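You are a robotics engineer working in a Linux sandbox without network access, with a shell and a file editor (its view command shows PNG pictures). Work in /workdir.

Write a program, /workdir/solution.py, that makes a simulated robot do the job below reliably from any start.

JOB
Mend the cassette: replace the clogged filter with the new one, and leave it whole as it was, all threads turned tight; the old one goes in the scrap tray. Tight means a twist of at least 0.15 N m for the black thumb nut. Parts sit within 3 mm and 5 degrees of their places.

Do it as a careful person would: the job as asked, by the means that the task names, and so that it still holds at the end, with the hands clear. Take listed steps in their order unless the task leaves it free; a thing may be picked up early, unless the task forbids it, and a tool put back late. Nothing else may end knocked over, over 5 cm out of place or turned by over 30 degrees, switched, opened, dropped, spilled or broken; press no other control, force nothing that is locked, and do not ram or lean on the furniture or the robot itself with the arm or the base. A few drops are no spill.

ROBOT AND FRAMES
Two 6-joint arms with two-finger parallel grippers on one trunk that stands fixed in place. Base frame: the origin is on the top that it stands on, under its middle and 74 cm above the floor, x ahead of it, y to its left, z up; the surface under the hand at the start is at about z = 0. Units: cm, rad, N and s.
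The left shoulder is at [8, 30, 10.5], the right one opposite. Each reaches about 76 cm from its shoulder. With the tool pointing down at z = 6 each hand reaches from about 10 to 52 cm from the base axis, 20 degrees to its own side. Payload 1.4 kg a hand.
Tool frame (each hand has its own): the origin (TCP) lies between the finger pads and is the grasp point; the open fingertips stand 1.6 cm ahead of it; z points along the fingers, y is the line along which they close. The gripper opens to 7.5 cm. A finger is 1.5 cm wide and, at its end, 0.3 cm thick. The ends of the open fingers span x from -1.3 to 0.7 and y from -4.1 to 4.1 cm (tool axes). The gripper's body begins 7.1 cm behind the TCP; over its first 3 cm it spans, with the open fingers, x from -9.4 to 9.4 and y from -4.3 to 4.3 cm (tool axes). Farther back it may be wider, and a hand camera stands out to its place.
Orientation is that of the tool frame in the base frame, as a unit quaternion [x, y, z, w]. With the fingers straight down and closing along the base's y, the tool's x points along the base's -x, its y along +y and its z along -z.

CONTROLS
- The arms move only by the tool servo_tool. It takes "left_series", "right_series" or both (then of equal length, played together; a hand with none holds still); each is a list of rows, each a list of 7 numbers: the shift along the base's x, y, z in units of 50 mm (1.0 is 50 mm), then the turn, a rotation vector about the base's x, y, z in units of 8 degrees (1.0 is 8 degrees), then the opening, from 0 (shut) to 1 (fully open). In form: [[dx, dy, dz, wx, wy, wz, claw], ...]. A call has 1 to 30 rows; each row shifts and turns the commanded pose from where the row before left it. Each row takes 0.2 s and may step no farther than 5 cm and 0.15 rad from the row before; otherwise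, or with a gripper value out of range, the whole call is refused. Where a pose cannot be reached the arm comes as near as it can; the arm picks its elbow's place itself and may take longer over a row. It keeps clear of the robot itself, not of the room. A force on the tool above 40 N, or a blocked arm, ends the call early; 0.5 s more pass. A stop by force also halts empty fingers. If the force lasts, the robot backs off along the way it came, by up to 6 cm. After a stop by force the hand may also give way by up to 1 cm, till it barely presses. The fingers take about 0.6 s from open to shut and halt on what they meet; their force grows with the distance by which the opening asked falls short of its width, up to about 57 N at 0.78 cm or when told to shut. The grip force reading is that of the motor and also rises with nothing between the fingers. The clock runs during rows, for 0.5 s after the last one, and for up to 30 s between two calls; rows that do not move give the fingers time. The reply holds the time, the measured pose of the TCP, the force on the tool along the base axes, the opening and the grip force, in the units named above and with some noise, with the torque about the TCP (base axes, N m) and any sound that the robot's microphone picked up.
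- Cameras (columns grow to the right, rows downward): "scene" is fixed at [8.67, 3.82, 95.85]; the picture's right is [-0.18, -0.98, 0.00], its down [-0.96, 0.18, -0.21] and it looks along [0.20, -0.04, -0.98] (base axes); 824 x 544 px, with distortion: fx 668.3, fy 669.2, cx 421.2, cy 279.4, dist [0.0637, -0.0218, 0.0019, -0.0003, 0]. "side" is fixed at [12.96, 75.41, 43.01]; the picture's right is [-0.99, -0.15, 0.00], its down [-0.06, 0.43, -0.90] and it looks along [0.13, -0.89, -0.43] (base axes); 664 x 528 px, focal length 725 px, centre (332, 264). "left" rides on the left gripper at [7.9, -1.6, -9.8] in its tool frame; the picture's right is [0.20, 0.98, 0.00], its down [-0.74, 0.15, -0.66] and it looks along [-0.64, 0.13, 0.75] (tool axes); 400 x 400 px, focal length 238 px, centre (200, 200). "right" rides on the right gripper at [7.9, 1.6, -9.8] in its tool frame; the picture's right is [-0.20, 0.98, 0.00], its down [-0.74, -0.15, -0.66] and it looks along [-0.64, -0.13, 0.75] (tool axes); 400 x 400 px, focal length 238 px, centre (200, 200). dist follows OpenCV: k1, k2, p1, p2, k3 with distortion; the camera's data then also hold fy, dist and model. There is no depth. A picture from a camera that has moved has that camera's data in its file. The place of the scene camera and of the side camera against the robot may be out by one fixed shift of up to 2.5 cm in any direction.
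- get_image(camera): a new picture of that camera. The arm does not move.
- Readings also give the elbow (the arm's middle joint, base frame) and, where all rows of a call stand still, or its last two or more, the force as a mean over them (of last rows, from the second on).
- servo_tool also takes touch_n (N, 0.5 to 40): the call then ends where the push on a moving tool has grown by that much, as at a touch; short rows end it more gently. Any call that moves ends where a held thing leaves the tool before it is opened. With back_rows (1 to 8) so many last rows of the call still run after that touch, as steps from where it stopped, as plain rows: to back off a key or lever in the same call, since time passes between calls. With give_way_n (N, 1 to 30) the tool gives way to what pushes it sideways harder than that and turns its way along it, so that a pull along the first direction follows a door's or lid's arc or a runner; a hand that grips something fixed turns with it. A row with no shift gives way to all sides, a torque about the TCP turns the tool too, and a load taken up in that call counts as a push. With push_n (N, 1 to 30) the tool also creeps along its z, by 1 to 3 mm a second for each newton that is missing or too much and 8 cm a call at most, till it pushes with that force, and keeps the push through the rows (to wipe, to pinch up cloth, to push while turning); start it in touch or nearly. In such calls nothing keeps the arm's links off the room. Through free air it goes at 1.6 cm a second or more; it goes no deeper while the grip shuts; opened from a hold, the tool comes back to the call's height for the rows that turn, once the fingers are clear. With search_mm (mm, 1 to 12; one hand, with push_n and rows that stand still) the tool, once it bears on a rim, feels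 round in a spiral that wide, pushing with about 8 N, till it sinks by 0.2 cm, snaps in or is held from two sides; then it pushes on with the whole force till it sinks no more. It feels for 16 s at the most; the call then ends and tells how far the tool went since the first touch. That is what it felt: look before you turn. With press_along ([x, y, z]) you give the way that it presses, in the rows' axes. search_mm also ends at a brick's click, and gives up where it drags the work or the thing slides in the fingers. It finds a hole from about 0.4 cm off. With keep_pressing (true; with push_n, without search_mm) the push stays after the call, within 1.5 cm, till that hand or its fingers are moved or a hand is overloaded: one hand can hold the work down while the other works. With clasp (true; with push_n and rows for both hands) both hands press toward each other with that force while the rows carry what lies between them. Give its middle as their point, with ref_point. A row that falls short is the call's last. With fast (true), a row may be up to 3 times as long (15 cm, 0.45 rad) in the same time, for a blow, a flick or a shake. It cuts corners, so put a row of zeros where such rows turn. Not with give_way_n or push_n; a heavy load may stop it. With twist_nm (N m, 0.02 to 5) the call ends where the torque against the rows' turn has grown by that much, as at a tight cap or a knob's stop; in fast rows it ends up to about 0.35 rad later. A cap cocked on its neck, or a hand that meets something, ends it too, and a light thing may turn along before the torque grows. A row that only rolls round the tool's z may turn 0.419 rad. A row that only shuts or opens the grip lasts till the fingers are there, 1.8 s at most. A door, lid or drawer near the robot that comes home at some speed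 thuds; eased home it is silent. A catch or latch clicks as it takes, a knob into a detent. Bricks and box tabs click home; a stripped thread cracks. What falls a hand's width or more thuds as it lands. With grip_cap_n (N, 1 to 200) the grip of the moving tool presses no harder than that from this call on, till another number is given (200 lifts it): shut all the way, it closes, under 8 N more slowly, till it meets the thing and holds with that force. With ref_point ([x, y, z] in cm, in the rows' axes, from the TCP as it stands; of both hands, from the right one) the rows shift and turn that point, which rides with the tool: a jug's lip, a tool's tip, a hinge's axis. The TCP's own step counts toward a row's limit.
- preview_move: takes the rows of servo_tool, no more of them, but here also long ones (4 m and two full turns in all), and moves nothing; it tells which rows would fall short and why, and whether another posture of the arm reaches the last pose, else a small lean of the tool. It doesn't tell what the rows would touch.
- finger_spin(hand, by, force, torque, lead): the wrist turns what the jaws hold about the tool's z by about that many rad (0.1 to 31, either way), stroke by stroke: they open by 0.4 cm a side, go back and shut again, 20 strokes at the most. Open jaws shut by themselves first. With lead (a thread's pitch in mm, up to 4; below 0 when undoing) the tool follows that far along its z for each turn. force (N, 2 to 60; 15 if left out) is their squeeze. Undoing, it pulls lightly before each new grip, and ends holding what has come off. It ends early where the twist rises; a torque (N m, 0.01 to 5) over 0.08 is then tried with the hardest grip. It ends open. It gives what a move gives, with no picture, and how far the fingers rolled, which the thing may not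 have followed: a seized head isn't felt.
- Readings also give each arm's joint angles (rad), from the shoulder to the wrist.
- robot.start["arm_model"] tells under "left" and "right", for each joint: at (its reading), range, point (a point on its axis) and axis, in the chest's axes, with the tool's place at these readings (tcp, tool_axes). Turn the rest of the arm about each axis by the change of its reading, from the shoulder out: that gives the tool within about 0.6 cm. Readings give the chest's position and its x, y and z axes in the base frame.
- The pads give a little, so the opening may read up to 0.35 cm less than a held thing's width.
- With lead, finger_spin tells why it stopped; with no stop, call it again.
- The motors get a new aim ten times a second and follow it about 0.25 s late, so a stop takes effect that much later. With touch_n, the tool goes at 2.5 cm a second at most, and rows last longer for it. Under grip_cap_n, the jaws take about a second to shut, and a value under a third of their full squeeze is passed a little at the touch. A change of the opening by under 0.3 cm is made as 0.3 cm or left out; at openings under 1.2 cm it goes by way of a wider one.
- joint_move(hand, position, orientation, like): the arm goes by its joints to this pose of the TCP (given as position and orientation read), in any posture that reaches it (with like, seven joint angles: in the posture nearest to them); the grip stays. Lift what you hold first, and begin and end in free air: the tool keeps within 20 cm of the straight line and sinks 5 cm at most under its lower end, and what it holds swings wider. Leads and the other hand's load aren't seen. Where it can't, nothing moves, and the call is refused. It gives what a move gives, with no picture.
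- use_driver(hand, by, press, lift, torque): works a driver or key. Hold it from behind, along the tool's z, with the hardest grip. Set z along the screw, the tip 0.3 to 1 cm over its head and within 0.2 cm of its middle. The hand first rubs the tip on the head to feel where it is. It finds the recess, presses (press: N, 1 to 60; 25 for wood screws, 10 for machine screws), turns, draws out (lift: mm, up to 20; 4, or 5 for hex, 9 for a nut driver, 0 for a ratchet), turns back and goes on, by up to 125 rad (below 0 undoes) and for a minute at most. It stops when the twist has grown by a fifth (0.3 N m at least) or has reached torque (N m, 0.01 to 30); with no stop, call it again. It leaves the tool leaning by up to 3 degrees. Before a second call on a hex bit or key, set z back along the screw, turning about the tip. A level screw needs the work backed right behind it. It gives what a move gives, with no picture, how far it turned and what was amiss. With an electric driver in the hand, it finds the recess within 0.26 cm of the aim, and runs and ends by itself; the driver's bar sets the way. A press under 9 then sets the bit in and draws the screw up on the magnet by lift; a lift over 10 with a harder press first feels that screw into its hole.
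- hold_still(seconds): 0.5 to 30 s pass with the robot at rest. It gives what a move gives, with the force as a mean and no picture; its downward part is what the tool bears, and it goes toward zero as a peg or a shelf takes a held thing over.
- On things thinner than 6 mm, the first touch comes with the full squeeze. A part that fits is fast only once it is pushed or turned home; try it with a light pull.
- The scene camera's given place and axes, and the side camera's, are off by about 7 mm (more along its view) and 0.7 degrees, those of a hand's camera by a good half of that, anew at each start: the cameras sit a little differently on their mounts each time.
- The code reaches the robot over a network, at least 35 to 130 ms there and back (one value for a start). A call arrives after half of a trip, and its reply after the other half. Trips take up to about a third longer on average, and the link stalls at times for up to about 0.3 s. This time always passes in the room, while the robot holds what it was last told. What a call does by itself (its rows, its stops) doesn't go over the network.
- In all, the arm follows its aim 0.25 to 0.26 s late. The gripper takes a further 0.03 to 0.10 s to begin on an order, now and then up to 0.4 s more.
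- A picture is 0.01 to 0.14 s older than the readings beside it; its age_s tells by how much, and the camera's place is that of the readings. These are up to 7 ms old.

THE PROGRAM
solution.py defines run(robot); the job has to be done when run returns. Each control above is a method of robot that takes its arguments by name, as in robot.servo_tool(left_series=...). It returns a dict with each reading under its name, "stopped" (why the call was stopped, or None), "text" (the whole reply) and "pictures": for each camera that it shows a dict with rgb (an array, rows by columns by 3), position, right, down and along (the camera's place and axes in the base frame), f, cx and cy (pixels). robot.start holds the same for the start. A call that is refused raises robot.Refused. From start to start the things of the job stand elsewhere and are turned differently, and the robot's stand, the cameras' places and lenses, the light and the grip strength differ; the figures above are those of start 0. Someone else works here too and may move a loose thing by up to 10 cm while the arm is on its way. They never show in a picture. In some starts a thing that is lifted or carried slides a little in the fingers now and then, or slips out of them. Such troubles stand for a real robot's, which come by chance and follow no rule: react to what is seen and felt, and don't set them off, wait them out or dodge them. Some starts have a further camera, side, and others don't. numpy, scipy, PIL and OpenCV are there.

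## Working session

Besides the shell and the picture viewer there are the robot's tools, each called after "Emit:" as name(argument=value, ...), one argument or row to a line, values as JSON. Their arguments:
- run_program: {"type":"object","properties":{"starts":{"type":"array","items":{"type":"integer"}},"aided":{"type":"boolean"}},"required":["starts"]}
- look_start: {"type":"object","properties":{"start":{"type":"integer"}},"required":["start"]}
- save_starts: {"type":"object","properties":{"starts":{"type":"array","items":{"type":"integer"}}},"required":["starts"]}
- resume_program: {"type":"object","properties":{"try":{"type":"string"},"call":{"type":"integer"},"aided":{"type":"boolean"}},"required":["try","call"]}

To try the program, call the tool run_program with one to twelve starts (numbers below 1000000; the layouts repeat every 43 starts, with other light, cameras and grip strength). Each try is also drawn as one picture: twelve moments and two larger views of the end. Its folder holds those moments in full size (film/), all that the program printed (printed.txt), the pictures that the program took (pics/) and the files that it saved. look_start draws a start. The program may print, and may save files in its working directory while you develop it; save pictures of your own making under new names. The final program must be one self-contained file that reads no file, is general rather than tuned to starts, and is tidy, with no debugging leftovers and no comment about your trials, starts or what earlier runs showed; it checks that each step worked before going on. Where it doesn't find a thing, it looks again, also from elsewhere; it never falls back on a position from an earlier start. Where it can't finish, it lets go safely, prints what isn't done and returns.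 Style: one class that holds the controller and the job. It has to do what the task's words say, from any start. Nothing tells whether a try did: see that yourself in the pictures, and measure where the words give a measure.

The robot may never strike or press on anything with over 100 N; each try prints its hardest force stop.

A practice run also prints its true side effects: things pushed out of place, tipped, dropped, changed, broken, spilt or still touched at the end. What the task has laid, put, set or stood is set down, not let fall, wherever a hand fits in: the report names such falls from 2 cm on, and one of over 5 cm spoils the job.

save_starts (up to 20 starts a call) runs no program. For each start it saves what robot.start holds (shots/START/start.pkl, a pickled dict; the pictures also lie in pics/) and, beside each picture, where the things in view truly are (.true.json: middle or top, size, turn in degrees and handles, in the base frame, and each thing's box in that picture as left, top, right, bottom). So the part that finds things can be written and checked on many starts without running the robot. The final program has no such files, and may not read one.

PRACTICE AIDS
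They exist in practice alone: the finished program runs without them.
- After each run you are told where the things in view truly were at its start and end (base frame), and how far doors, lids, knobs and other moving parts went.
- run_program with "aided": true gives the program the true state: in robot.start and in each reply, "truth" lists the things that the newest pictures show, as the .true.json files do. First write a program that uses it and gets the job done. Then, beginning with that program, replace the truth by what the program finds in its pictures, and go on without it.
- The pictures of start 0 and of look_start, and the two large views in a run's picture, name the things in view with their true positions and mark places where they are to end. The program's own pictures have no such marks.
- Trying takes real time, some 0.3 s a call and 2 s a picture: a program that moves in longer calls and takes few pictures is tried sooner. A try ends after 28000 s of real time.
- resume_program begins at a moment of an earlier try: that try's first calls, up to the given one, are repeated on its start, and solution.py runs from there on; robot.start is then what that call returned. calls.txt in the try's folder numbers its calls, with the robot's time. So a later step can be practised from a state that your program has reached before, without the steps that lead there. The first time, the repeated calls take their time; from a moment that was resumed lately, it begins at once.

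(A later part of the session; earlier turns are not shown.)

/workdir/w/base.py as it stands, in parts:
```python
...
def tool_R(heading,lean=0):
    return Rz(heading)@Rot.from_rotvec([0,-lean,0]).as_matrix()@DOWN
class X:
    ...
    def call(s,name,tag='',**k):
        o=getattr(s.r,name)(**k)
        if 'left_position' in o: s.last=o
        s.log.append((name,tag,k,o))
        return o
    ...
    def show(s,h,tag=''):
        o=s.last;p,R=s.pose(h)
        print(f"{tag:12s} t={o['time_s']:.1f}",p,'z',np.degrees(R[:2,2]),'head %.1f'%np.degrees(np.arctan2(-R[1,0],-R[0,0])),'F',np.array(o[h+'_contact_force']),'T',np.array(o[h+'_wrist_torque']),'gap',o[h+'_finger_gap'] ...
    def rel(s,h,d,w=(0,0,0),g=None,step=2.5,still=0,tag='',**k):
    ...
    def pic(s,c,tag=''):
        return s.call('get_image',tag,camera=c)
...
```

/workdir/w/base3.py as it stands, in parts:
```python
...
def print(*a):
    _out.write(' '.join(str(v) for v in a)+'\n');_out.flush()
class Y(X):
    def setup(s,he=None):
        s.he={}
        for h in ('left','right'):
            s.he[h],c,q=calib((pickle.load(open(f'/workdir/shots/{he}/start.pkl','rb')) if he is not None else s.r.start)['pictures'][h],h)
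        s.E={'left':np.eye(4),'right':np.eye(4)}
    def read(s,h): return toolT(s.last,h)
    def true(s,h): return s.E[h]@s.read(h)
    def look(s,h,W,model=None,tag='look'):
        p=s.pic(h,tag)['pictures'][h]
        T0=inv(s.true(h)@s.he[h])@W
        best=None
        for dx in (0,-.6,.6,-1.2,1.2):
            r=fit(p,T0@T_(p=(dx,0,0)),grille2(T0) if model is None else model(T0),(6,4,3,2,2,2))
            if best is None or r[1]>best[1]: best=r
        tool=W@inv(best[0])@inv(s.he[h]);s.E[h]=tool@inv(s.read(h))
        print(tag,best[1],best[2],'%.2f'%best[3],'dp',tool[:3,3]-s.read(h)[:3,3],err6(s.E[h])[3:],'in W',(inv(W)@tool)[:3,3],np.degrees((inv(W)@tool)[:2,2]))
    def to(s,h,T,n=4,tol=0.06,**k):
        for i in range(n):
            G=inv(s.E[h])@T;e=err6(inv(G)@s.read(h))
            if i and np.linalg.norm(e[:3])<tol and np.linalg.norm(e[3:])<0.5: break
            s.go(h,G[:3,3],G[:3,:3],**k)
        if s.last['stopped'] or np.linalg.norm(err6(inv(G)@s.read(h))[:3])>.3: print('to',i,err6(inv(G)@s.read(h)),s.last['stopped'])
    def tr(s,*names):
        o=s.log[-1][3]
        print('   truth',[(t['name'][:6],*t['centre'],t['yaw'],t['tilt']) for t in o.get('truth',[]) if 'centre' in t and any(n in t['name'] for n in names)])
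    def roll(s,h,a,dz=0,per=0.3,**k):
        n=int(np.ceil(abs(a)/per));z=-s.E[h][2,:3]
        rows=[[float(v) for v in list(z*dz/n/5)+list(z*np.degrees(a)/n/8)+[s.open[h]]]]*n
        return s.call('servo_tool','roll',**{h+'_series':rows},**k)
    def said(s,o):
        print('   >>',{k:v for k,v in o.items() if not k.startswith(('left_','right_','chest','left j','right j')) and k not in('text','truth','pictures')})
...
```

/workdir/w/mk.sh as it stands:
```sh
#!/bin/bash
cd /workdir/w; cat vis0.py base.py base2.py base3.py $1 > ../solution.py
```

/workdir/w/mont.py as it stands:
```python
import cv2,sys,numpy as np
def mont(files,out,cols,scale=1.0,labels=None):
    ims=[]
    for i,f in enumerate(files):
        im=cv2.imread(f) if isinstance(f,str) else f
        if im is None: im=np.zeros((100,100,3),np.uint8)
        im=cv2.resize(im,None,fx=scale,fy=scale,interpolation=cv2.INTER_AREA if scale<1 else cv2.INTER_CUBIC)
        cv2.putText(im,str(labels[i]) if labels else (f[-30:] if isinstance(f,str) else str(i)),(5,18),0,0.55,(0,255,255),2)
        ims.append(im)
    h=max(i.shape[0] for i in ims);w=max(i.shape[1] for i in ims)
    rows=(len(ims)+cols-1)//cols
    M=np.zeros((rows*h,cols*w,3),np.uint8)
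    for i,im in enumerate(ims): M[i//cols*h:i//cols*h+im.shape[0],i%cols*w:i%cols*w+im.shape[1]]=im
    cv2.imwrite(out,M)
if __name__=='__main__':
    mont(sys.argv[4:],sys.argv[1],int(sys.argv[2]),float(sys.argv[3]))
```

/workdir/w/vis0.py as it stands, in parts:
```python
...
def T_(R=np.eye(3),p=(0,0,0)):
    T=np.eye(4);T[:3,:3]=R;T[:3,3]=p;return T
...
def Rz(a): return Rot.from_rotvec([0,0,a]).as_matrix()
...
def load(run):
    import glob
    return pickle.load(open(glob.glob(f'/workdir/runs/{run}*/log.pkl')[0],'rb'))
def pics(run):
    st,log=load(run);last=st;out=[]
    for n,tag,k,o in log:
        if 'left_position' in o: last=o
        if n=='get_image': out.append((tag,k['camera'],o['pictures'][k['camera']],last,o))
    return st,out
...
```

View /workdir/w/m0.png

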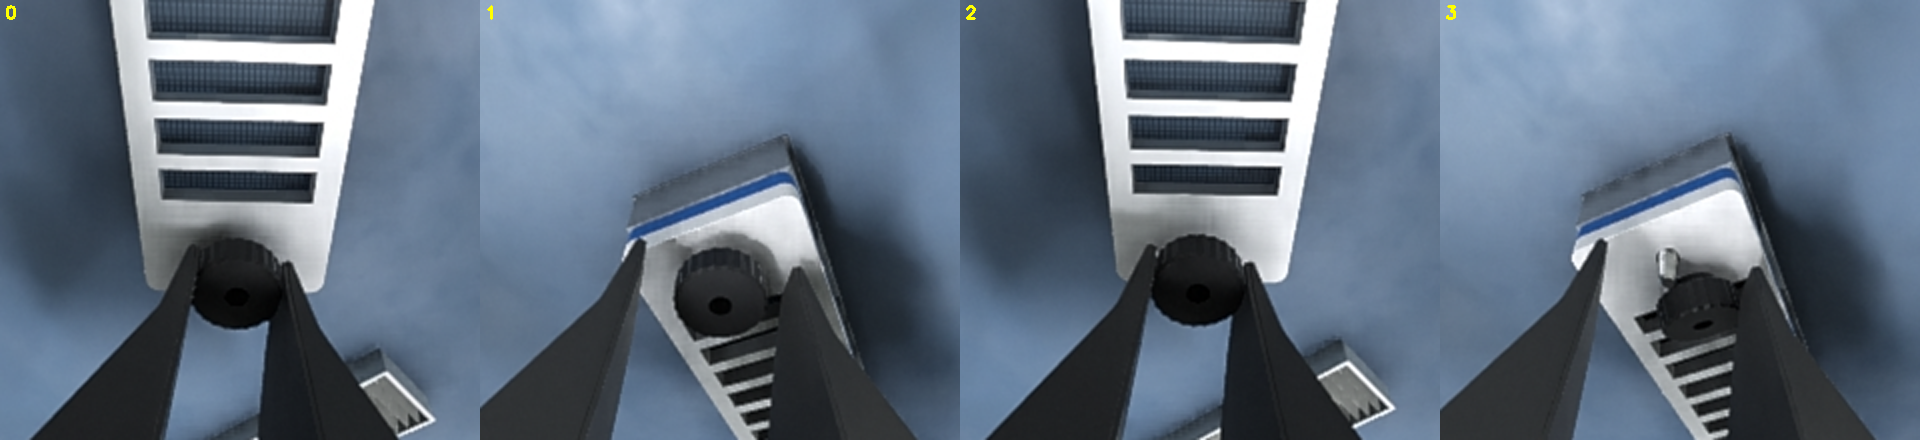

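```bash
cd /workdir/w && cat > e6.py <<'E'
def exp(x):
    x.setup(0);h='left'
    W=T_(Rz(np.radians(-103)),(28.8,-1.1,0))
    x.E[h]=T_(Rot.from_rotvec(np.radians([.8,1,0])).as_matrix());x.E[h][:3,3]=x.read(h)[:3,3]+[0,.4,-.2]-x.E[h][:3,:3]@x.read(h)[:3,3]
    at=lambda a,b,z,hd=0:W@T_(tool_R(np.radians(hd)),(a,b,z))
    x.look(h,W)
    x.to(h,at(-10,0,6.7,-35),4,tol=.08)
    o=x.rel(h,(0,0,0),g=0,still=1,grip_cap_n=25)
    for i in range(9):
        o=x.roll(h,-.4,-0.006,per=.4);x.show(h);x.said(o)
        x.pic(h);x.tr('nut','frame')
    x.rel(h,(0,0,3));x.look(h,W);x.tr('nut','frame')
    x.to(h,T_(tool_R(0),(22,16,8)),1)
    x.to(h,T_(tool_R(0),(22,16,2.6)),3)
    o=x.rel(h,(0,0,-2),touch_n=4,step=.3);x.show(h,'touch');x.pic(h);x.tr('nut')
    x.rel(h,(0,0,0),g=.6,still=1);x.rel(h,(0,0,5));x.pic(h);x.tr('nut')
    x.to(h,T_(tool_R(0),(30,30,12)),1,g=1)
    h='right'
    x.to(h,at(10,0,11,45),2);x.look(h,W)
    x.to(h,at(10,0,8.5,45));x.look(h,W)
    x.to(h,at(10,0,6.2,45),g=0.55);x.look(h,W)
    x.to(h,at(10,0,6.2,120))
    for i in range(3):
        o=x.call('finger_spin',hand=h,by=-31,lead=-1,force=25);x.said(o);x.show(h)
        x.look(h,W);x.tr('nut','frame')
        if x.last[h+'_finger_force']>3: break
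E
./mk.sh e6.py
```

```text
(no output)
```

Emit:
resume_program(
  try="008_start0",
  call=94,
  aided=true,
)

```text
start 0: the program ran to its end; ended at 224 s after 54 calls; force stops 0; side effects: fc nut1 is still touched; picture: runs/009_start0/film.png
truly, at the start (base frame, cm): cassette frame middle [27.4, 0.0, 2.8], turned -112.0 degrees; carbon pad middle [27.4, 0.0, 0.7], turned -112.0 degrees; new filter middle [32.1, 24.4, 0.8], turned -151.0 degrees; dust screen middle [27.4, 0.0, 3.1], turned -112.0 degrees; grille middle [27.4, 0.0, 3.9], turned -112.0 degrees; black thumb nut middle [31.2, 9.3, 5.0], turned -112.0 degrees; black thumb nut middle [23.5, -9.2, 5.0], turned -112.0 degrees; clogged filter middle [27.4, 0.0, 1.9], turned -112.0 degrees; scrap tray top [33.5, -22.3, 0.4], turned -94.0 degrees; scrap tray middle [33.5, -22.3, 1.4], turned -94.0 degrees; battery lid middle [33.7, 44.2, 1.7], turned -90.0 degrees; parts board middle [27.9, 49.2, 0.8], turned -90.0 degrees; circuit board middle [30.9, 54.3, 2.1], turned -92.0 degrees; filter cassette leaflet middle [60.8, 6.0, 13.3], turned -92.0 degrees; key mat middle [21.1, 54.4, 1.2], turned -90.0 degrees; remote control leaflet middle [53.3, 66.0, 13.3], turned -90.0 degrees
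truly, at the end (base frame, cm): cassette frame middle [28.8, -0.7, 2.8], turned -103.0 degrees; carbon pad middle [28.8, -0.8, 0.7], turned -103.0 degrees; new filter middle [32.1, 24.4, 0.8], turned -151.0 degrees; dust screen middle [28.8, -0.7, 3.1], turned -103.0 degrees; grille middle [28.8, -0.7, 3.9], turned -103.0 degrees; black thumb nut middle [22.1, 15.8, 0.7], turned 139.0 degrees; black thumb nut middle [26.6, -10.5, 5.0], turned 17.0 degrees; clogged filter middle [28.8, -0.8, 1.9], turned -103.0 degrees; scrap tray top [33.5, -22.3, 0.4], turned -94.0 degrees; scrap tray middle [33.5, -22.3, 1.4], turned -94.0 degrees; black battery middle [26.9, 42.0, 1.5], turned -90.0 degrees; battery lid middle [33.7, 44.2, 1.7], turned -90.0 degrees; parts board middle [27.9, 49.2, 0.8], turned -90.0 degrees; circuit board middle [30.9, 54.3, 2.1], turned -92.0 degrees; filter cassette leaflet middle [60.8, 6.0, 13.3], turned -92.0 degrees; remote control leaflet middle [53.3, 66.0, 13.3], turned -90.0 degrees
```

```bash
cd /workdir/w; cut -c1-200 ../runs/009*/dbg.txt | grep -v "{'stopped': None, 'time_s': [0-9.]*}"; tail -1 ../runs/009*/calls.txt
```

```text
look 89 94 0.18 dp [-0.06  0.56 -0.32] [0.86 1.42 0.02] in W [-10.23  -0.03   6.54] [-0.28 -0.3 ]
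             t=151.2 [31.01  7.94  7.66] z [ 2.5  -1.81] head -115.6 F [-6.4  6.6 -1.7] T [-0.05 -0.13 -0.11] gap 2.5 22.0 None []
   truth [('casset', 28.8, -1.2, 2.8, -103.0, 0), ('black ', 31.1, 8.3, 6.3, 23.0, 2), ('black ', 26.5, -10.9, 5.0, -103.0, 0)]
             t=152.1 [31.02  7.85  7.66] z [ 2.39 -1.52] head -92.8 F [ 0.6  0.1 -0.2] T [-0.06  0.07 -0.08] gap 2.5 21.4 None []
   truth [('casset', 28.8, -1.2, 2.8, -103.0, 0), ('black ', 31.0, 8.2, 6.3, 46.0, 2), ('black ', 26.5, -10.9, 5.0, -103.0, 0)]
             t=153.0 [31.12  7.85  7.74] z [ 2.56 -0.94] head -69.6 F [-4.6  5.3 -1.6] T [-0.16  0.04 -0.11] gap 2.5 21.2 None []
   truth [('casset', 28.8, -1.2, 2.8, -103.0, 0), ('black ', 31.2, 8.3, 6.5, 69.0, 2), ('black ', 26.5, -10.9, 5.0, -103.0, 0)]
             t=154.0 [31.17  7.81  7.83] z [ 2.4  -0.79] head -46.8 F [ 2.1 -1.3  0.3] T [-0.05  0.13 -0.11] gap 2.5 21.3 None []
   truth [('casset', 28.8, -1.2, 2.8, -103.0, 0), ('black ', 31.2, 8.2, 6.6, 92.0, 1), ('black ', 26.5, -10.9, 5.0, -103.0, 0)]
             t=155.1 [31.14  7.85  7.81] z [ 1.95 -0.18] head -24.0 F [-7.8  6.7 -3.1] T [-0.1   0.   -0.14] gap 2.5 21.5 None []
   truth [('casset', 28.8, -1.2, 2.8, -103.0, 0), ('black ', 31.2, 8.3, 6.6, 115.0, 1), ('black ', 26.5, -10.9, 5.0, -103.0, 0)]
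             t=155.9 [31.37  7.73  7.52] z [1.26 0.33] head -1.1 F [ 7.8 -6.4  2.4] T [-0.01  0.09 -0.09] gap 2.5 21.3 None []
   truth [('casset', 28.8, -1.2, 2.8, -103.0, 0), ('black ', 31.3, 8.1, 6.3, 137.0, 1), ('black ', 26.5, -10.9, 5.0, -103.0, 0)]
             t=156.9 [31.32  7.88  7.54] z [0.74 0.38] head 21.9 F [ 8.5 -5.8  2.3] T [ 0.16  0.01 -0.09] gap 2.5 21.2 None []
   truth [('casset', 28.8, -1.2, 2.8, -103.0, 0), ('black ', 31.2, 8.3, 6.3, 161.0, 1), ('black ', 26.5, -10.9, 5.0, -103.0, 0)]
             t=157.9 [31.24  8.01  7.56] z [0.17 0.19] head 45.0 F [ 8.6 -5.2  2.4] T [ 0.07  0.08 -0.1 ] gap 2.5 21.8 None []
   truth [('casset', 28.8, -1.2, 2.8, -103.0, 0), ('black ', 31.1, 8.4, 6.3, -176.0, 1), ('black ', 26.5, -10.9, 5.0, -103.0, 0)]
             t=158.8 [31.25  7.96  7.59] z [ 0.03 -0.25] head 67.7 F [ 5.7 -3.9  1.2] T [ 0.06 -0.03 -0.13] gap 2.5 21.6 None []
   truth [('casset', 28.8, -1.2, 2.8, -103.0, 0), ('black ', 31.1, 8.3, 6.3, -154.0, 1), ('black ', 26.5, -10.9, 5.0, -103.0, 0)]
look 112 116 0.16 dp [-0.14  0.41 -0.16] [ 0.54  0.95 -0.47] in W [-9.94  0.01  9.89] [-0.31 -1.37]
   truth [('casset', 28.8, -1.2, 2.8, -103.0, 0), ('black ', 31.1, 8.4, 8.8, -153.0, 1), ('black ', 26.5, -10.9, 5.0, -103.0, 0)]
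to 0 [-0.18 -0.02 -0.7   0.25  0.6  -1.37] None
touch        t=166.9 [22.14 15.47  2.05] z [ 0.8  -0.69] head 0.0 F [ 0.  -0.8 -0.1] T [-0.03  0.06  0.01] gap 2.5 21.2 stopped in row 4 (left hand): the force on the tool changed by as much as was as
   truth [('black ', 22.1, 15.9, 0.9, 139.0, 0), ('black ', 26.5, -10.9, 5.0, -103.0, 0)]
   truth [('black ', 22.1, 15.8, 0.7, 139.0, 0), ('black ', 26.5, -10.9, 5.0, -103.0, 0)]
to 0 [ 0.09  0.01 -0.46 -0.88 -1.12 -0.09] None
look 123 124 0.22 dp [ 0.66  0.8  -0.13] [-2.12 -1.18 -2.22] in W [ 9.15  0.37 10.68] [2.27 1.45]
look 127 128 0.14 dp [ 0.32 -0.44 -0.17] [-2.46 -0.87 -2.04] in W [11.25 -0.07  8.5 ] [ 0.09 -0.14]
look 144 145 0.12 dp [ 0.41 -0.51 -0.18] [-2.44 -1.01 -2.28] in W [ 9.87 -0.06  6.11] [ 0.14 -0.04]
   >> {'stopped': 'the arm has no room for the strokes', 'time_s': 224.3, 'fingers rolled': -2.147, 'strokes': 5}
             t=224.3 [25.77 -9.54  6.04] z [-1.78  0.73] head 170.4 F [2.9 2.5 2.9] T [0.07 0.1  0.03] gap 2.38 21.1 the arm has no room for the strokes []
look 200 202 0.14 dp [ 0.25 -1.19  0.14] [-2.06 -0.99 -2.43] in W [10.01 -0.54  6.18] [ 1.43 -0.49]
   truth [('casset', 28.8, -0.7, 2.8, -103.0, 0), ('black ', 22.1, 15.8, 0.7, 139.0, 0), ('black ', 26.6, -10.5, 5.0, 17.0, 0)]
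148 224.4 s get_image
```

```bash
cd /workdir/w && sed -n 112,122p ../runs/009*/calls.txt | tr '\n' ';'; cat > e7.py <<'E'
def exp(x):
    x.setup(0);h='left';x.open[h]=0
    W=T_(Rz(np.radians(-103)),(28.8,-1.2,0))
    x.E[h]=T_(Rot.from_rotvec(np.radians([.8,1,0])).as_matrix());x.E[h][:3,3]=x.read(h)[:3,3]+[0,.4,-.2]-x.E[h][:3,:3]@x.read(h)[:3,3]
    at=lambda a,b,z,hd=0:W@T_(tool_R(np.radians(hd)),(a,b,z))
    x.look(h,W);x.tr('nut','frame')
    x.to(h,at(-10,0,8,165),4,tol=.05);x.look(h,W);x.tr('nut','frame')
    x.to(h,at(-10,0,7.7,165),4,tol=.05);x.look(h,W);x.tr('nut','frame')
    for i in range(4):
        x.rel(h,(0,0,-.25));x.show(h,'down');x.look(h,W);x.tr('nut','frame')
    for i in range(8):
        o=x.roll(h,.4,0.006,per=.4);x.show(h);x.said(o)
        x.pic(h);x.tr('nut','frame')
E
./mk.sh e7.py; python3 - <<'E'
from vis0 import *
st,log=load('009')
for i,(n,t,k,o) in enumerate(log[:30]): print(95+i,n[:4],o.get('left_position'),end='; ')
E
```

```text
112 156.0 s get_image;113 156.9 s servo_tool;114 156.9 s get_image;115 157.9 s servo_tool;116 158.0 s get_image;117 158.8 s servo_tool;118 158.9 s get_image;119 159.9 s servo_tool;120 160.0 s get_image;121 162.7 s servo_tool;122 163.9 s servo_tool;95 get_ None; 96 serv [30.98, 8.14, 6.86]; 97 serv [30.97, 8.14, 6.85]; 98 serv [31.16, 8.02, 6.94]; 99 serv [31.1, 8.09, 6.97]; 100 serv [31.09, 8.15, 7.09]; 101 serv [31.01, 7.94, 7.66]; 102 get_ None; 103 serv [31.02, 7.85, 7.66]; 104 get_ None; 105 serv [31.12, 7.85, 7.74]; 106 get_ None; 107 serv [31.17, 7.81, 7.83]; 108 get_ None; 109 serv [31.14, 7.85, 7.81]; 110 get_ None; 111 serv [31.37, 7.73, 7.52]; 112 get_ None; 113 serv [31.32, 7.88, 7.54]; 114 get_ None; 115 serv [31.24, 8.01, 7.56]; 116 get_ None; 117 serv [31.25, 7.96, 7.59]; 118 get_ None; 119 serv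 [31.19, 8.17, 10.05]; 120 get_ None; 121 serv [22.28, 15.49, 8.64]; 122 serv [22.18, 15.19, 2.87]; 123 serv [22.04, 15.41, 2.38]; 124 serv [22.08, 15.52, 2.37]; 
```

Emit:
resume_program(
  try="009_start0",
  call=120,
  aided=true,
)

```text
start 0: the program ran to its end; ended at 179 s after 35 calls; force stops 0; side effects: fc nut0 is still touched; picture: runs/010_start0/film.png
truly, at the start (base frame, cm): cassette frame middle [27.4, 0.0, 2.8], turned -112.0 degrees; carbon pad middle [27.4, 0.0, 0.7], turned -112.0 degrees; new filter middle [32.1, 24.4, 0.8], turned -151.0 degrees; dust screen middle [27.4, 0.0, 3.1], turned -112.0 degrees; grille middle [27.4, 0.0, 3.9], turned -112.0 degrees; black thumb nut middle [31.2, 9.3, 5.0], turned -112.0 degrees; black thumb nut middle [23.5, -9.2, 5.0], turned -112.0 degrees; clogged filter middle [27.4, 0.0, 1.9], turned -112.0 degrees; scrap tray top [33.5, -22.3, 0.4], turned -94.0 degrees; scrap tray middle [33.5, -22.3, 1.4], turned -94.0 degrees; battery lid middle [33.7, 44.2, 1.7], turned -90.0 degrees; parts board middle [27.9, 49.2, 0.8], turned -90.0 degrees; circuit board middle [30.9, 54.3, 2.1], turned -92.0 degrees; filter cassette leaflet middle [60.8, 6.0, 13.3], turned -92.0 degrees; key mat middle [21.1, 54.4, 1.2], turned -90.0 degrees; remote control leaflet middle [53.3, 66.0, 13.3], turned -90.0 degrees
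truly, at the end (base frame, cm): cassette frame middle [28.9, -1.1, 2.8], turned -103.0 degrees; carbon pad middle [28.9, -1.1, 0.7], turned -103.0 degrees; new filter middle [32.1, 24.4, 0.8], turned -151.0 degrees; dust screen middle [28.9, -1.1, 3.1], turned -103.0 degrees; grille middle [28.9, -1.1, 3.9], turned -103.0 degrees; black thumb nut middle [31.2, 8.6, 5.5], turned 20.0 degrees; black thumb nut middle [26.5, -10.8, 5.0], turned -103.0 degrees; clogged filter middle [28.9, -1.1, 1.9], turned -103.0 degrees; scrap tray top [33.5, -22.3, 0.4], turned -94.0 degrees; scrap tray middle [33.5, -22.3, 1.4], turned -94.0 degrees; filter cassette leaflet middle [60.8, 6.0, 13.3], turned -92.0 degrees; black battery middle [26.9, 42.0, 1.5], turned -90.0 degrees; battery lid middle [33.7, 44.2, 1.7], turned -90.0 degrees; infrared window middle [20.3, 44.2, 1.4], turned -87.0 degrees; black battery middle [26.9, 46.4, 1.5], turned -90.0 degrees; parts board middle [27.9, 49.2, 0.8], turned -90.0 degrees
```

```bash
cd /workdir/w; cut -c1-200 ../runs/010*/dbg.txt | grep -v "{'stopped': None, 'time_s': [0-9.]*}" | sed "s/, ('black ', 26.*//"; tail -1 ../runs/010*/calls.txt
```

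```text
look 114 116 0.18 dp [-0.12  0.34 -0.13] [ 0.53  0.95 -0.45] in W [-9.92  0.01  9.92] [-0.38 -1.29]
   truth [('casset', 28.8, -1.2, 2.8, -103.0, 0), ('black ', 31.1, 8.4, 8.8, -153.0, 1)
look 111 111 0.17 dp [-0.19  0.32 -0.1 ] [ 0.85  1.08 -0.27] in W [-9.98 -0.12  8.02] [-0.08 -0.11]
   truth [('casset', 28.8, -1.2, 2.8, -103.0, 0), ('black ', 31.0, 8.5, 6.9, -159.0, 0)
look 107 108 0.16 dp [-0.08  0.51 -0.12] [ 0.49  1.34 -0.18] in W [-10.16  -0.     7.56] [ 0.41 -0.22]
   truth [('casset', 28.8, -1.2, 2.8, -103.0, 0), ('black ', 31.1, 8.6, 6.4, -159.0, 0)
down         t=168.0 [31.22  8.21  7.5 ] z [ 1.2  -0.88] head 62.0 F [ 0.5 -0.2  1.6] T [0.09 0.04 0.01] gap 2.5 21.3 None []
look 108 108 0.16 dp [-0.09  0.47 -0.1 ] [ 0.15  1.26 -0.2 ] in W [-10.15   0.05   7.4 ] [0.73 0.1 ]
   truth [('casset', 28.8, -1.2, 2.8, -103.0, 0), ('black ', 31.2, 8.6, 6.3, -159.0, 0)
down         t=169.0 [31.2   8.19  7.27] z [ 1.2  -0.88] head 62.0 F [0.  0.1 2.3] T [0.04 0.06 0.  ] gap 2.5 21.3 None []
look 109 109 0.18 dp [-0.39 -0.79 -0.1 ] [ 0.41  0.92 -0.19] in W [-8.83  0.02  7.17] [0.4  0.38]
   truth [('casset', 28.8, -1.2, 2.8, -103.0, 0), ('black ', 31.1, 8.6, 6.0, -159.0, 0)
down         t=170.0 [31.21  8.14  7.04] z [ 1.14 -0.79] head 62.0 F [-2.1  2.4  1.2] T [ 0.07  0.04 -0.04] gap 2.5 21.3 None []
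look 110 110 0.19 dp [-0.42 -0.73 -0.08] [ 0.24  0.65 -0.12] in W [-8.83  0.    6.96] [0.42 0.59]
   truth [('casset', 28.8, -1.2, 2.8, -103.0, 0), ('black ', 31.1, 8.6, 5.8, -159.0, 0)
down         t=171.1 [31.15  8.17  6.82] z [ 1.14 -0.79] head 62.0 F [-0.1  1.1  3.1] T [ 0.07  0.09 -0.08] gap 2.5 21.3 None []
look 110 113 0.15 dp [-0.65 -2.07 -0.09] [ 0.42  1.08 -0.24] in W [-7.5   0.02  6.73] [0.35 0.14]
   truth [('casset', 28.8, -1.1, 2.8, -103.0, 0), ('black ', 31.1, 8.6, 5.6, -159.0, 0)
             t=172.2 [31.07  8.19  6.75] z [ 1.12 -1.06] head 40.1 F [-5.3  3.6  0.7] T [0.2  0.1  0.12] gap 2.5 21.5 None []
   truth [('casset', 28.8, -1.1, 2.8, -103.0, 0), ('black ', 31.1, 8.6, 5.6, 179.0, 0)
             t=173.1 [31.03  8.2   6.72] z [ 0.59 -0.84] head 17.1 F [-5.3  3.4 -1.2] T [-0.09 -0.15  0.11] gap 2.5 21.6 None []
   truth [('casset', 28.8, -1.1, 2.8, -103.0, 0), ('black ', 31.1, 8.6, 5.6, 157.0, 0)
             t=174.0 [31.05  8.13  6.74] z [ 0.75 -1.07] head -5.6 F [-0.6  1.2  1.8] T [0.19 0.16 0.15] gap 2.5 21.6 None []
   truth [('casset', 28.8, -1.1, 2.8, -103.0, 0), ('black ', 31.1, 8.6, 5.6, 134.0, 0)
             t=174.9 [31.02  8.16  6.74] z [ 1.08 -0.87] head -28.6 F [-3.3  3.8 -0.2] T [0.02 0.2  0.13] gap 2.5 21.6 None []
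   truth [('casset', 28.8, -1.1, 2.8, -103.0, 0), ('black ', 31.1, 8.6, 5.6, 111.0, 0)
             t=175.8 [31.02  8.08  6.78] z [ 1.03 -0.76] head -51.7 F [ 1.7 -2.7  2. ] T [ 0.   -0.04  0.13] gap 2.5 21.2 None []
   truth [('casset', 28.8, -1.1, 2.8, -103.0, 0), ('black ', 31.1, 8.6, 5.6, 88.0, 0)
             t=176.9 [31.09  8.04  6.82] z [ 0.87 -0.37] head -74.4 F [ 7.2 -5.8  5. ] T [-0.04  0.29  0.11] gap 2.5 21.8 None []
   truth [('casset', 28.9, -1.1, 2.8, -103.0, 0), ('black ', 31.2, 8.6, 5.6, 66.0, 0)
             t=177.8 [31.07  8.04  6.82] z [ 1.36 -0.33] head -97.5 F [-0.6  1.1  2.4] T [-0.12 -0.04  0.12] gap 2.5 21.0 None []
   truth [('casset', 28.9, -1.1, 2.8, -103.0, 0), ('black ', 31.2, 8.6, 5.5, 43.0, 0)
             t=178.7 [31.14  8.09  6.86] z [ 1.35 -0.28] head -120.4 F [ 3.5 -5.1  5.8] T [0.04 0.   0.11] gap 2.5 21.1 None []
   truth [('casset', 28.9, -1.1, 2.8, -103.0, 0), ('black ', 31.2, 8.6, 5.5, 20.0, 0)
155 178.8 s get_image
```

```bash
cd /workdir/w && grep -n finger_spin ../runs/009*/calls.txt; python3 - <<'E'
s=open('base3.py').read()
s=s.replace("for dx in (0,-.6,.6,-1.2,1.2):","for dx in dxs:").replace("tag='look'):","tag='look',dxs=(0,)):")
s=s.replace("    def said(","""    def setE(s,h,dp,dr):
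        s.E[h]=T_(Rot.from_rotvec(np.radians(dr)).as_matrix());s.E[h][:3,3]=s.read(h)[:3,3]+dp-s.E[h][:3,:3]@s.read(h)[:3,3]
    def stroke(s,h,a,dz=0,cap=25):
        n=int(np.ceil(abs(a)/.41));z=-s.E[h][2,:3]
        r=lambda d,w,g:[float(v) for v in list(z*d/5)+list(z*np.degrees(w)/8)+[g]]
        rows=[r(0,0,0)]+[r(dz/n,a/n,0)]*n+[r(0,0,0),r(0,0,.52)]+[r(0,-a/n,.52)]*n;s.open[h]=.52
        return s.call('servo_tool','stroke',**{h+'_series':rows},grip_cap_n=cap)
    def said(""")
open('base3.py','w').write(s)
E
cat > e8.py <<'E'
def exp(x):
    x.setup(0);h='right'
    W=T_(Rz(np.radians(-103)),(28.8,-1.2,0))
    x.setE(h,[.41,-.51,-.18],[-2.44,-1.01,-2.28])
    at=lambda a,b,z,hd=0:W@T_(tool_R(np.radians(hd)),(a,b,z))
    x.look(h,W)
    z=6.15
    for i in range(12):
        x.to(h,at(10,0,z,42),2,tol=.15)
        o=x.stroke(h,-3.7,-.059);z=min(z+.059,6.75);x.show(h)
        x.look(h,W);x.tr('nut','frame')
    x.to(h,at(10,0,z,42),3,tol=.1)
    x.rel(h,(0,0,0),g=0,grip_cap_n=25)
    x.rel(h,(0,0,3),step=.5);x.look(h,W);x.tr('nut','frame')
    x.to(h,T_(tool_R(0),(18,-20,9)),1)
    x.to(h,T_(tool_R(0),(18,-20,2.1)),3)
    x.rel(h,(0,0,-.3))
    x.rel(h,(0,0,0),g=.6,still=1);x.rel(h,(0,0,8));x.pic(h);x.tr('nut')
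    for a in [(10,0,9,150),(10,0,9,100),(0,0,12,180),(0,0,12,90)]:
        x.to(h,at(*a),2,g=1);x.look(h,W)
E
./mk.sh e8.py
```

```text
147:147 224.3 s finger_spin
```

Emit:
resume_program(
  try="009_start0",
  call=146,
  aided=true,
)

```text
start 0: the program ran to its end; ended at 312 s after 72 calls; force stops 0; side effects: none; picture: runs/011_start0/film.png
truly, at the start (base frame, cm): cassette frame middle [27.4, 0.0, 2.8], turned -112.0 degrees; carbon pad middle [27.4, 0.0, 0.7], turned -112.0 degrees; new filter middle [32.1, 24.4, 0.8], turned -151.0 degrees; dust screen middle [27.4, 0.0, 3.1], turned -112.0 degrees; grille middle [27.4, 0.0, 3.9], turned -112.0 degrees; black thumb nut middle [31.2, 9.3, 5.0], turned -112.0 degrees; black thumb nut middle [23.5, -9.2, 5.0], turned -112.0 degrees; clogged filter middle [27.4, 0.0, 1.9], turned -112.0 degrees; scrap tray top [33.5, -22.3, 0.4], turned -94.0 degrees; scrap tray middle [33.5, -22.3, 1.4], turned -94.0 degrees; battery lid middle [33.7, 44.2, 1.7], turned -90.0 degrees; parts board middle [27.9, 49.2, 0.8], turned -90.0 degrees; circuit board middle [30.9, 54.3, 2.1], turned -92.0 degrees; filter cassette leaflet middle [60.8, 6.0, 13.3], turned -92.0 degrees; key mat middle [21.1, 54.4, 1.2], turned -90.0 degrees; remote control leaflet middle [53.3, 66.0, 13.3], turned -90.0 degrees
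truly, at the end (base frame, cm): cassette frame middle [25.6, -3.6, 2.8], turned -88.0 degrees; carbon pad middle [25.6, -3.6, 0.7], turned -88.0 degrees; new filter middle [32.1, 24.4, 0.8], turned -151.0 degrees; dust screen middle [25.6, -3.5, 3.1], turned -88.0 degrees; grille middle [25.6, -3.5, 3.9], turned -88.0 degrees; black thumb nut middle [22.1, 15.8, 0.7], turned 139.0 degrees; black thumb nut middle [20.4, -24.2, 0.7], turned 120.0 degrees; clogged filter middle [25.5, -3.6, 1.9], turned -88.0 degrees; scrap tray top [33.6, -22.6, 0.4], turned -92.0 degrees; black battery middle [26.9, 42.0, 1.5], turned -90.0 degrees; parts board middle [27.9, 49.2, 0.8], turned -90.0 degrees; scrap tray middle [33.6, -22.6, 1.4], turned -92.0 degrees; circuit board middle [30.9, 54.3, 2.1], turned -92.0 degrees; filter cassette leaflet middle [60.8, 6.0, 13.3], turned -92.0 degrees; remote control leaflet middle [53.3, 66.0, 13.3], turned -90.0 degrees
```

```bash
cd /workdir/w; cut -c1-200 ../runs/011*/dbg.txt | sed "s/('black ', 22.1[^)]*), //"; tail -1 ../runs/011*/calls.txt; python3 - <<'E'
from vis0 import *
from mont import mont
st,P=pics('011')
mont([p['rgb'][0:300,:,::-1].copy() for t,c,p,o,_ in P[-4:]],'m0.png',2,2.0)
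E
```

```text
look 219 227 0.14 dp [ 0.28 -0.37 -0.  ] [-2.23 -1.46 -2.34] in W [ 9.74 -0.2   6.48] [-0.45  0.29]
             t=196.8 [ 26.18 -10.49   6.15] z [-1.34  2.06] head -58.6 F [4.5 3.1 2. ] T [0.09 0.01 0.11] gap 3.9 0.0 None []
look 39 42 0.09 dp [ 0.23 -0.37 -0.1 ] [-2.38  0.1  -9.59] in W [ 9.95 -0.16  6.05] [ 0.39 -1.22]
   truth [('casset', 27.5, -1.7, 2.8, -96.0, 0), ('black ', 26.5, -11.6, 5.1, 107.0, 0)]
             t=204.7 [ 26.48 -10.52   6.52] z [0.09 2.36] head -50.0 F [ 0.6 -0.1  0.5] T [0.03 0.06 0.09] gap 3.85 0.1 None []
look 139 140 0.17 dp [ 0.33 -0.29 -0.17] [ -2.32  -0.65 -12.38] in W [9.81 0.22 6.35] [-0.14  0.98]
   truth [('casset', 27.0, -1.2, 2.8, -93.0, 0), ('black ', 26.4, -11.2, 5.1, -44.0, 0)]
             t=212.5 [ 26.01 -10.77   6.46] z [-1.57  1.83] head -47.9 F [6.4 4.6 2.1] T [-0.06 -0.06  0.08] gap 3.88 0.1 None []
look 142 143 0.15 dp [ 0.41 -0.02 -0.2 ] [ -2.6   -0.85 -12.46] in W [ 9.88 -0.16  6.26] [ 0.67 -0.44]
   truth [('casset', 26.9, -1.4, 2.8, -93.0, 0), ('black ', 26.4, -11.4, 5.2, 170.0, 0)]
             t=219.4 [ 26.17 -10.78   6.58] z [-0.97  2.58] head -48.6 F [0.3 0.4 0. ] T [0.09 0.04 0.1 ] gap 3.9 0.1 None []
look 141 143 0.16 dp [ 0.37  0.06 -0.17] [ -2.31  -0.68 -13.17] in W [ 9.78 -0.06  6.41] [-0.36 -0.04]
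   truth [('casset', 26.8, -1.4, 2.8, -92.0, 0), ('black ', 26.4, -11.4, 5.2, 19.0, 0)]
             t=227.4 [ 26.25 -11.     6.68] z [-0.92  1.9 ] head -47.0 F [7.2 5.2 2.1] T [0.08 0.03 0.09] gap 3.85 0.0 None []
look 59 105 0.12 dp [ 0.21  0.32 -0.16] [ -2.52  -0.29 -14.46] in W [ 9.77 -0.15  6.52] [ 0.55 -0.33]
   truth [('casset', 26.8, -1.8, 2.8, -91.0, 0), ('black ', 26.6, -11.8, 5.3, -130.0, 0)]
             t=235.2 [ 26.34 -11.06   6.7 ] z [-0.72  2.42] head -45.9 F [ 3.2  1.2 -0.6] T [0.06 0.04 0.11] gap 3.88 0.1 None []
look 146 147 0.14 dp [ 0.36  0.53 -0.18] [ -2.37  -0.69 -15.07] in W [9.56 0.05 6.52] [-0.16  0.28]
   truth [('casset', 26.6, -1.9, 2.8, -90.0, 0), ('black ', 26.5, -11.9, 5.3, 81.0, 0)]
             t=243.1 [ 26.26 -11.51   6.73] z [-1.13  2.34] head -45.4 F [7.3 4.  2.1] T [-0.08  0.11  0.13] gap 3.9 0.2 None []
look 146 146 0.16 dp [ 0.36  0.94 -0.21] [ -2.53  -0.78 -15.29] in W [ 9.62 -0.01  6.52] [ 0.06 -0.03]
   truth [('casset', 26.5, -2.3, 2.8, -90.0, 0), ('black ', 26.5, -12.3, 5.4, -68.0, 0)]
             t=251.1 [ 26.23 -12.08   6.91] z [-1.18  2.23] head -45.3 F [7.7 4.7 2. ] T [0.01 0.09 0.08] gap 3.85 0.0 None []
look 141 142 0.15 dp [ 0.43  1.17 -0.19] [ -2.4   -0.6  -16.14] in W [9.94 0.1  6.72] [ 0.04 -0.26]
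   truth [('casset', 26.3, -2.6, 2.8, -89.0, 0), ('black ', 26.4, -12.6, 5.5, 142.0, 0)]
             t=258.3 [ 26.08 -12.08   6.89] z [-0.89  2.35] head -44.8 F [7.9 4.6 1.7] T [-0.12  0.06  0.05] gap 3.88 0.1 None []
look 141 142 0.17 dp [ 0.61  1.44 -0.18] [ -2.54  -0.65 -16.59] in W [9.68 0.06 6.71] [0.07 0.11]
   truth [('casset', 26.0, -2.8, 2.8, -89.0, 0), ('black ', 26.3, -12.8, 5.5, -7.0, 0)]
             t=265.4 [ 25.97 -12.39   7.02] z [-1.09  2.44] head -45.3 F [-0.6  0.7 -0.6] T [ 0.02 -0.08  0.07] gap 3.9 0.0 None []
look 141 142 0.19 dp [ 0.84  1.64 -0.15] [ -2.49  -0.84 -17.1 ] in W [9.75 0.21 6.87] [-0.11  0.11]
   truth [('casset', 25.7, -3.1, 2.8, -88.0, 0), ('black ', 26.0, -13.1, 5.6, -157.0, 0)]
             t=273.4 [ 25.85 -12.64   6.93] z [-1.35  2.42] head -45.3 F [3.5 2.4 2.2] T [-0.03  0.02  0.09] gap 3.85 0.0 None []
look 141 143 0.18 dp [ 0.91  2.03 -0.16] [ -2.45  -0.69 -17.65] in W [9.62 0.13 6.77] [-0.14 -0.29]
   truth [('casset', 25.6, -3.5, 2.8, -88.0, 0), ('black ', 26.0, -13.5, 5.6, 49.0, 0)]
             t=278.9 [ 25.82 -12.77   7.08] z [-1.45  2.15] head 165.3 F [5.7 5.7 2.3] T [-0.02  0.   -0.14] gap 2.5 21.9 None []
look 279 283 0.13 dp [0.73 1.75 0.1 ] [ -2.26  -0.76 -17.97] in W [10.07  0.01  7.18] [-0.08 -0.35]
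   truth [('casset', 25.6, -3.5, 2.8, -88.0, 0), ('black ', 25.9, -13.5, 6.0, -104.0, 1)]
to 2 [  0.08  -0.08  -0.44  -0.02  -0.17 150.87] None
look 287 298 0.13 dp [0.78 1.88 0.15] [ -2.29  -0.76 -17.78] in W [10.26 -0.33  9.66] [ 0.73 -0.65]
   truth [('casset', 25.6, -3.6, 2.8, -88.0, 0), ('black ', 25.7, -13.8, 8.0, -104.0, 1)]
to 0 [-0.43  0.04 -0.79  0.44  0.13 -0.86] None
to 2 [ 0.18 -0.11 -1.27  0.44  0.11  0.06] None
   truth [('black ', 20.4, -24.2, 0.7, 120.0, 0)]
look 187 193 0.13 dp [0.76 2.13 0.15] [ -2.44  -1.28 -17.92] in W [ 9.59 -0.18  9.14] [-0.01  0.23]
look 205 207 0.14 dp [ 0.83  2.27 -0.07] [ -2.36  -1.01 -17.47] in W [9.52 0.2  8.64] [ 0.16 -0.19]
look 290 294 0.14 dp [3.24 2.01 0.03] [ -1.85  -1.63 -18.05] in W [ 0.33 -0.4  12.57] [-0.86  0.49]
look 314 314 0.14 dp [ 3.41  2.08 -0.19] [ -2.38  -1.43 -17.35] in W [-0.19 -0.1  11.85] [ 0.47 -0.52]
218 312.0 s get_image
```

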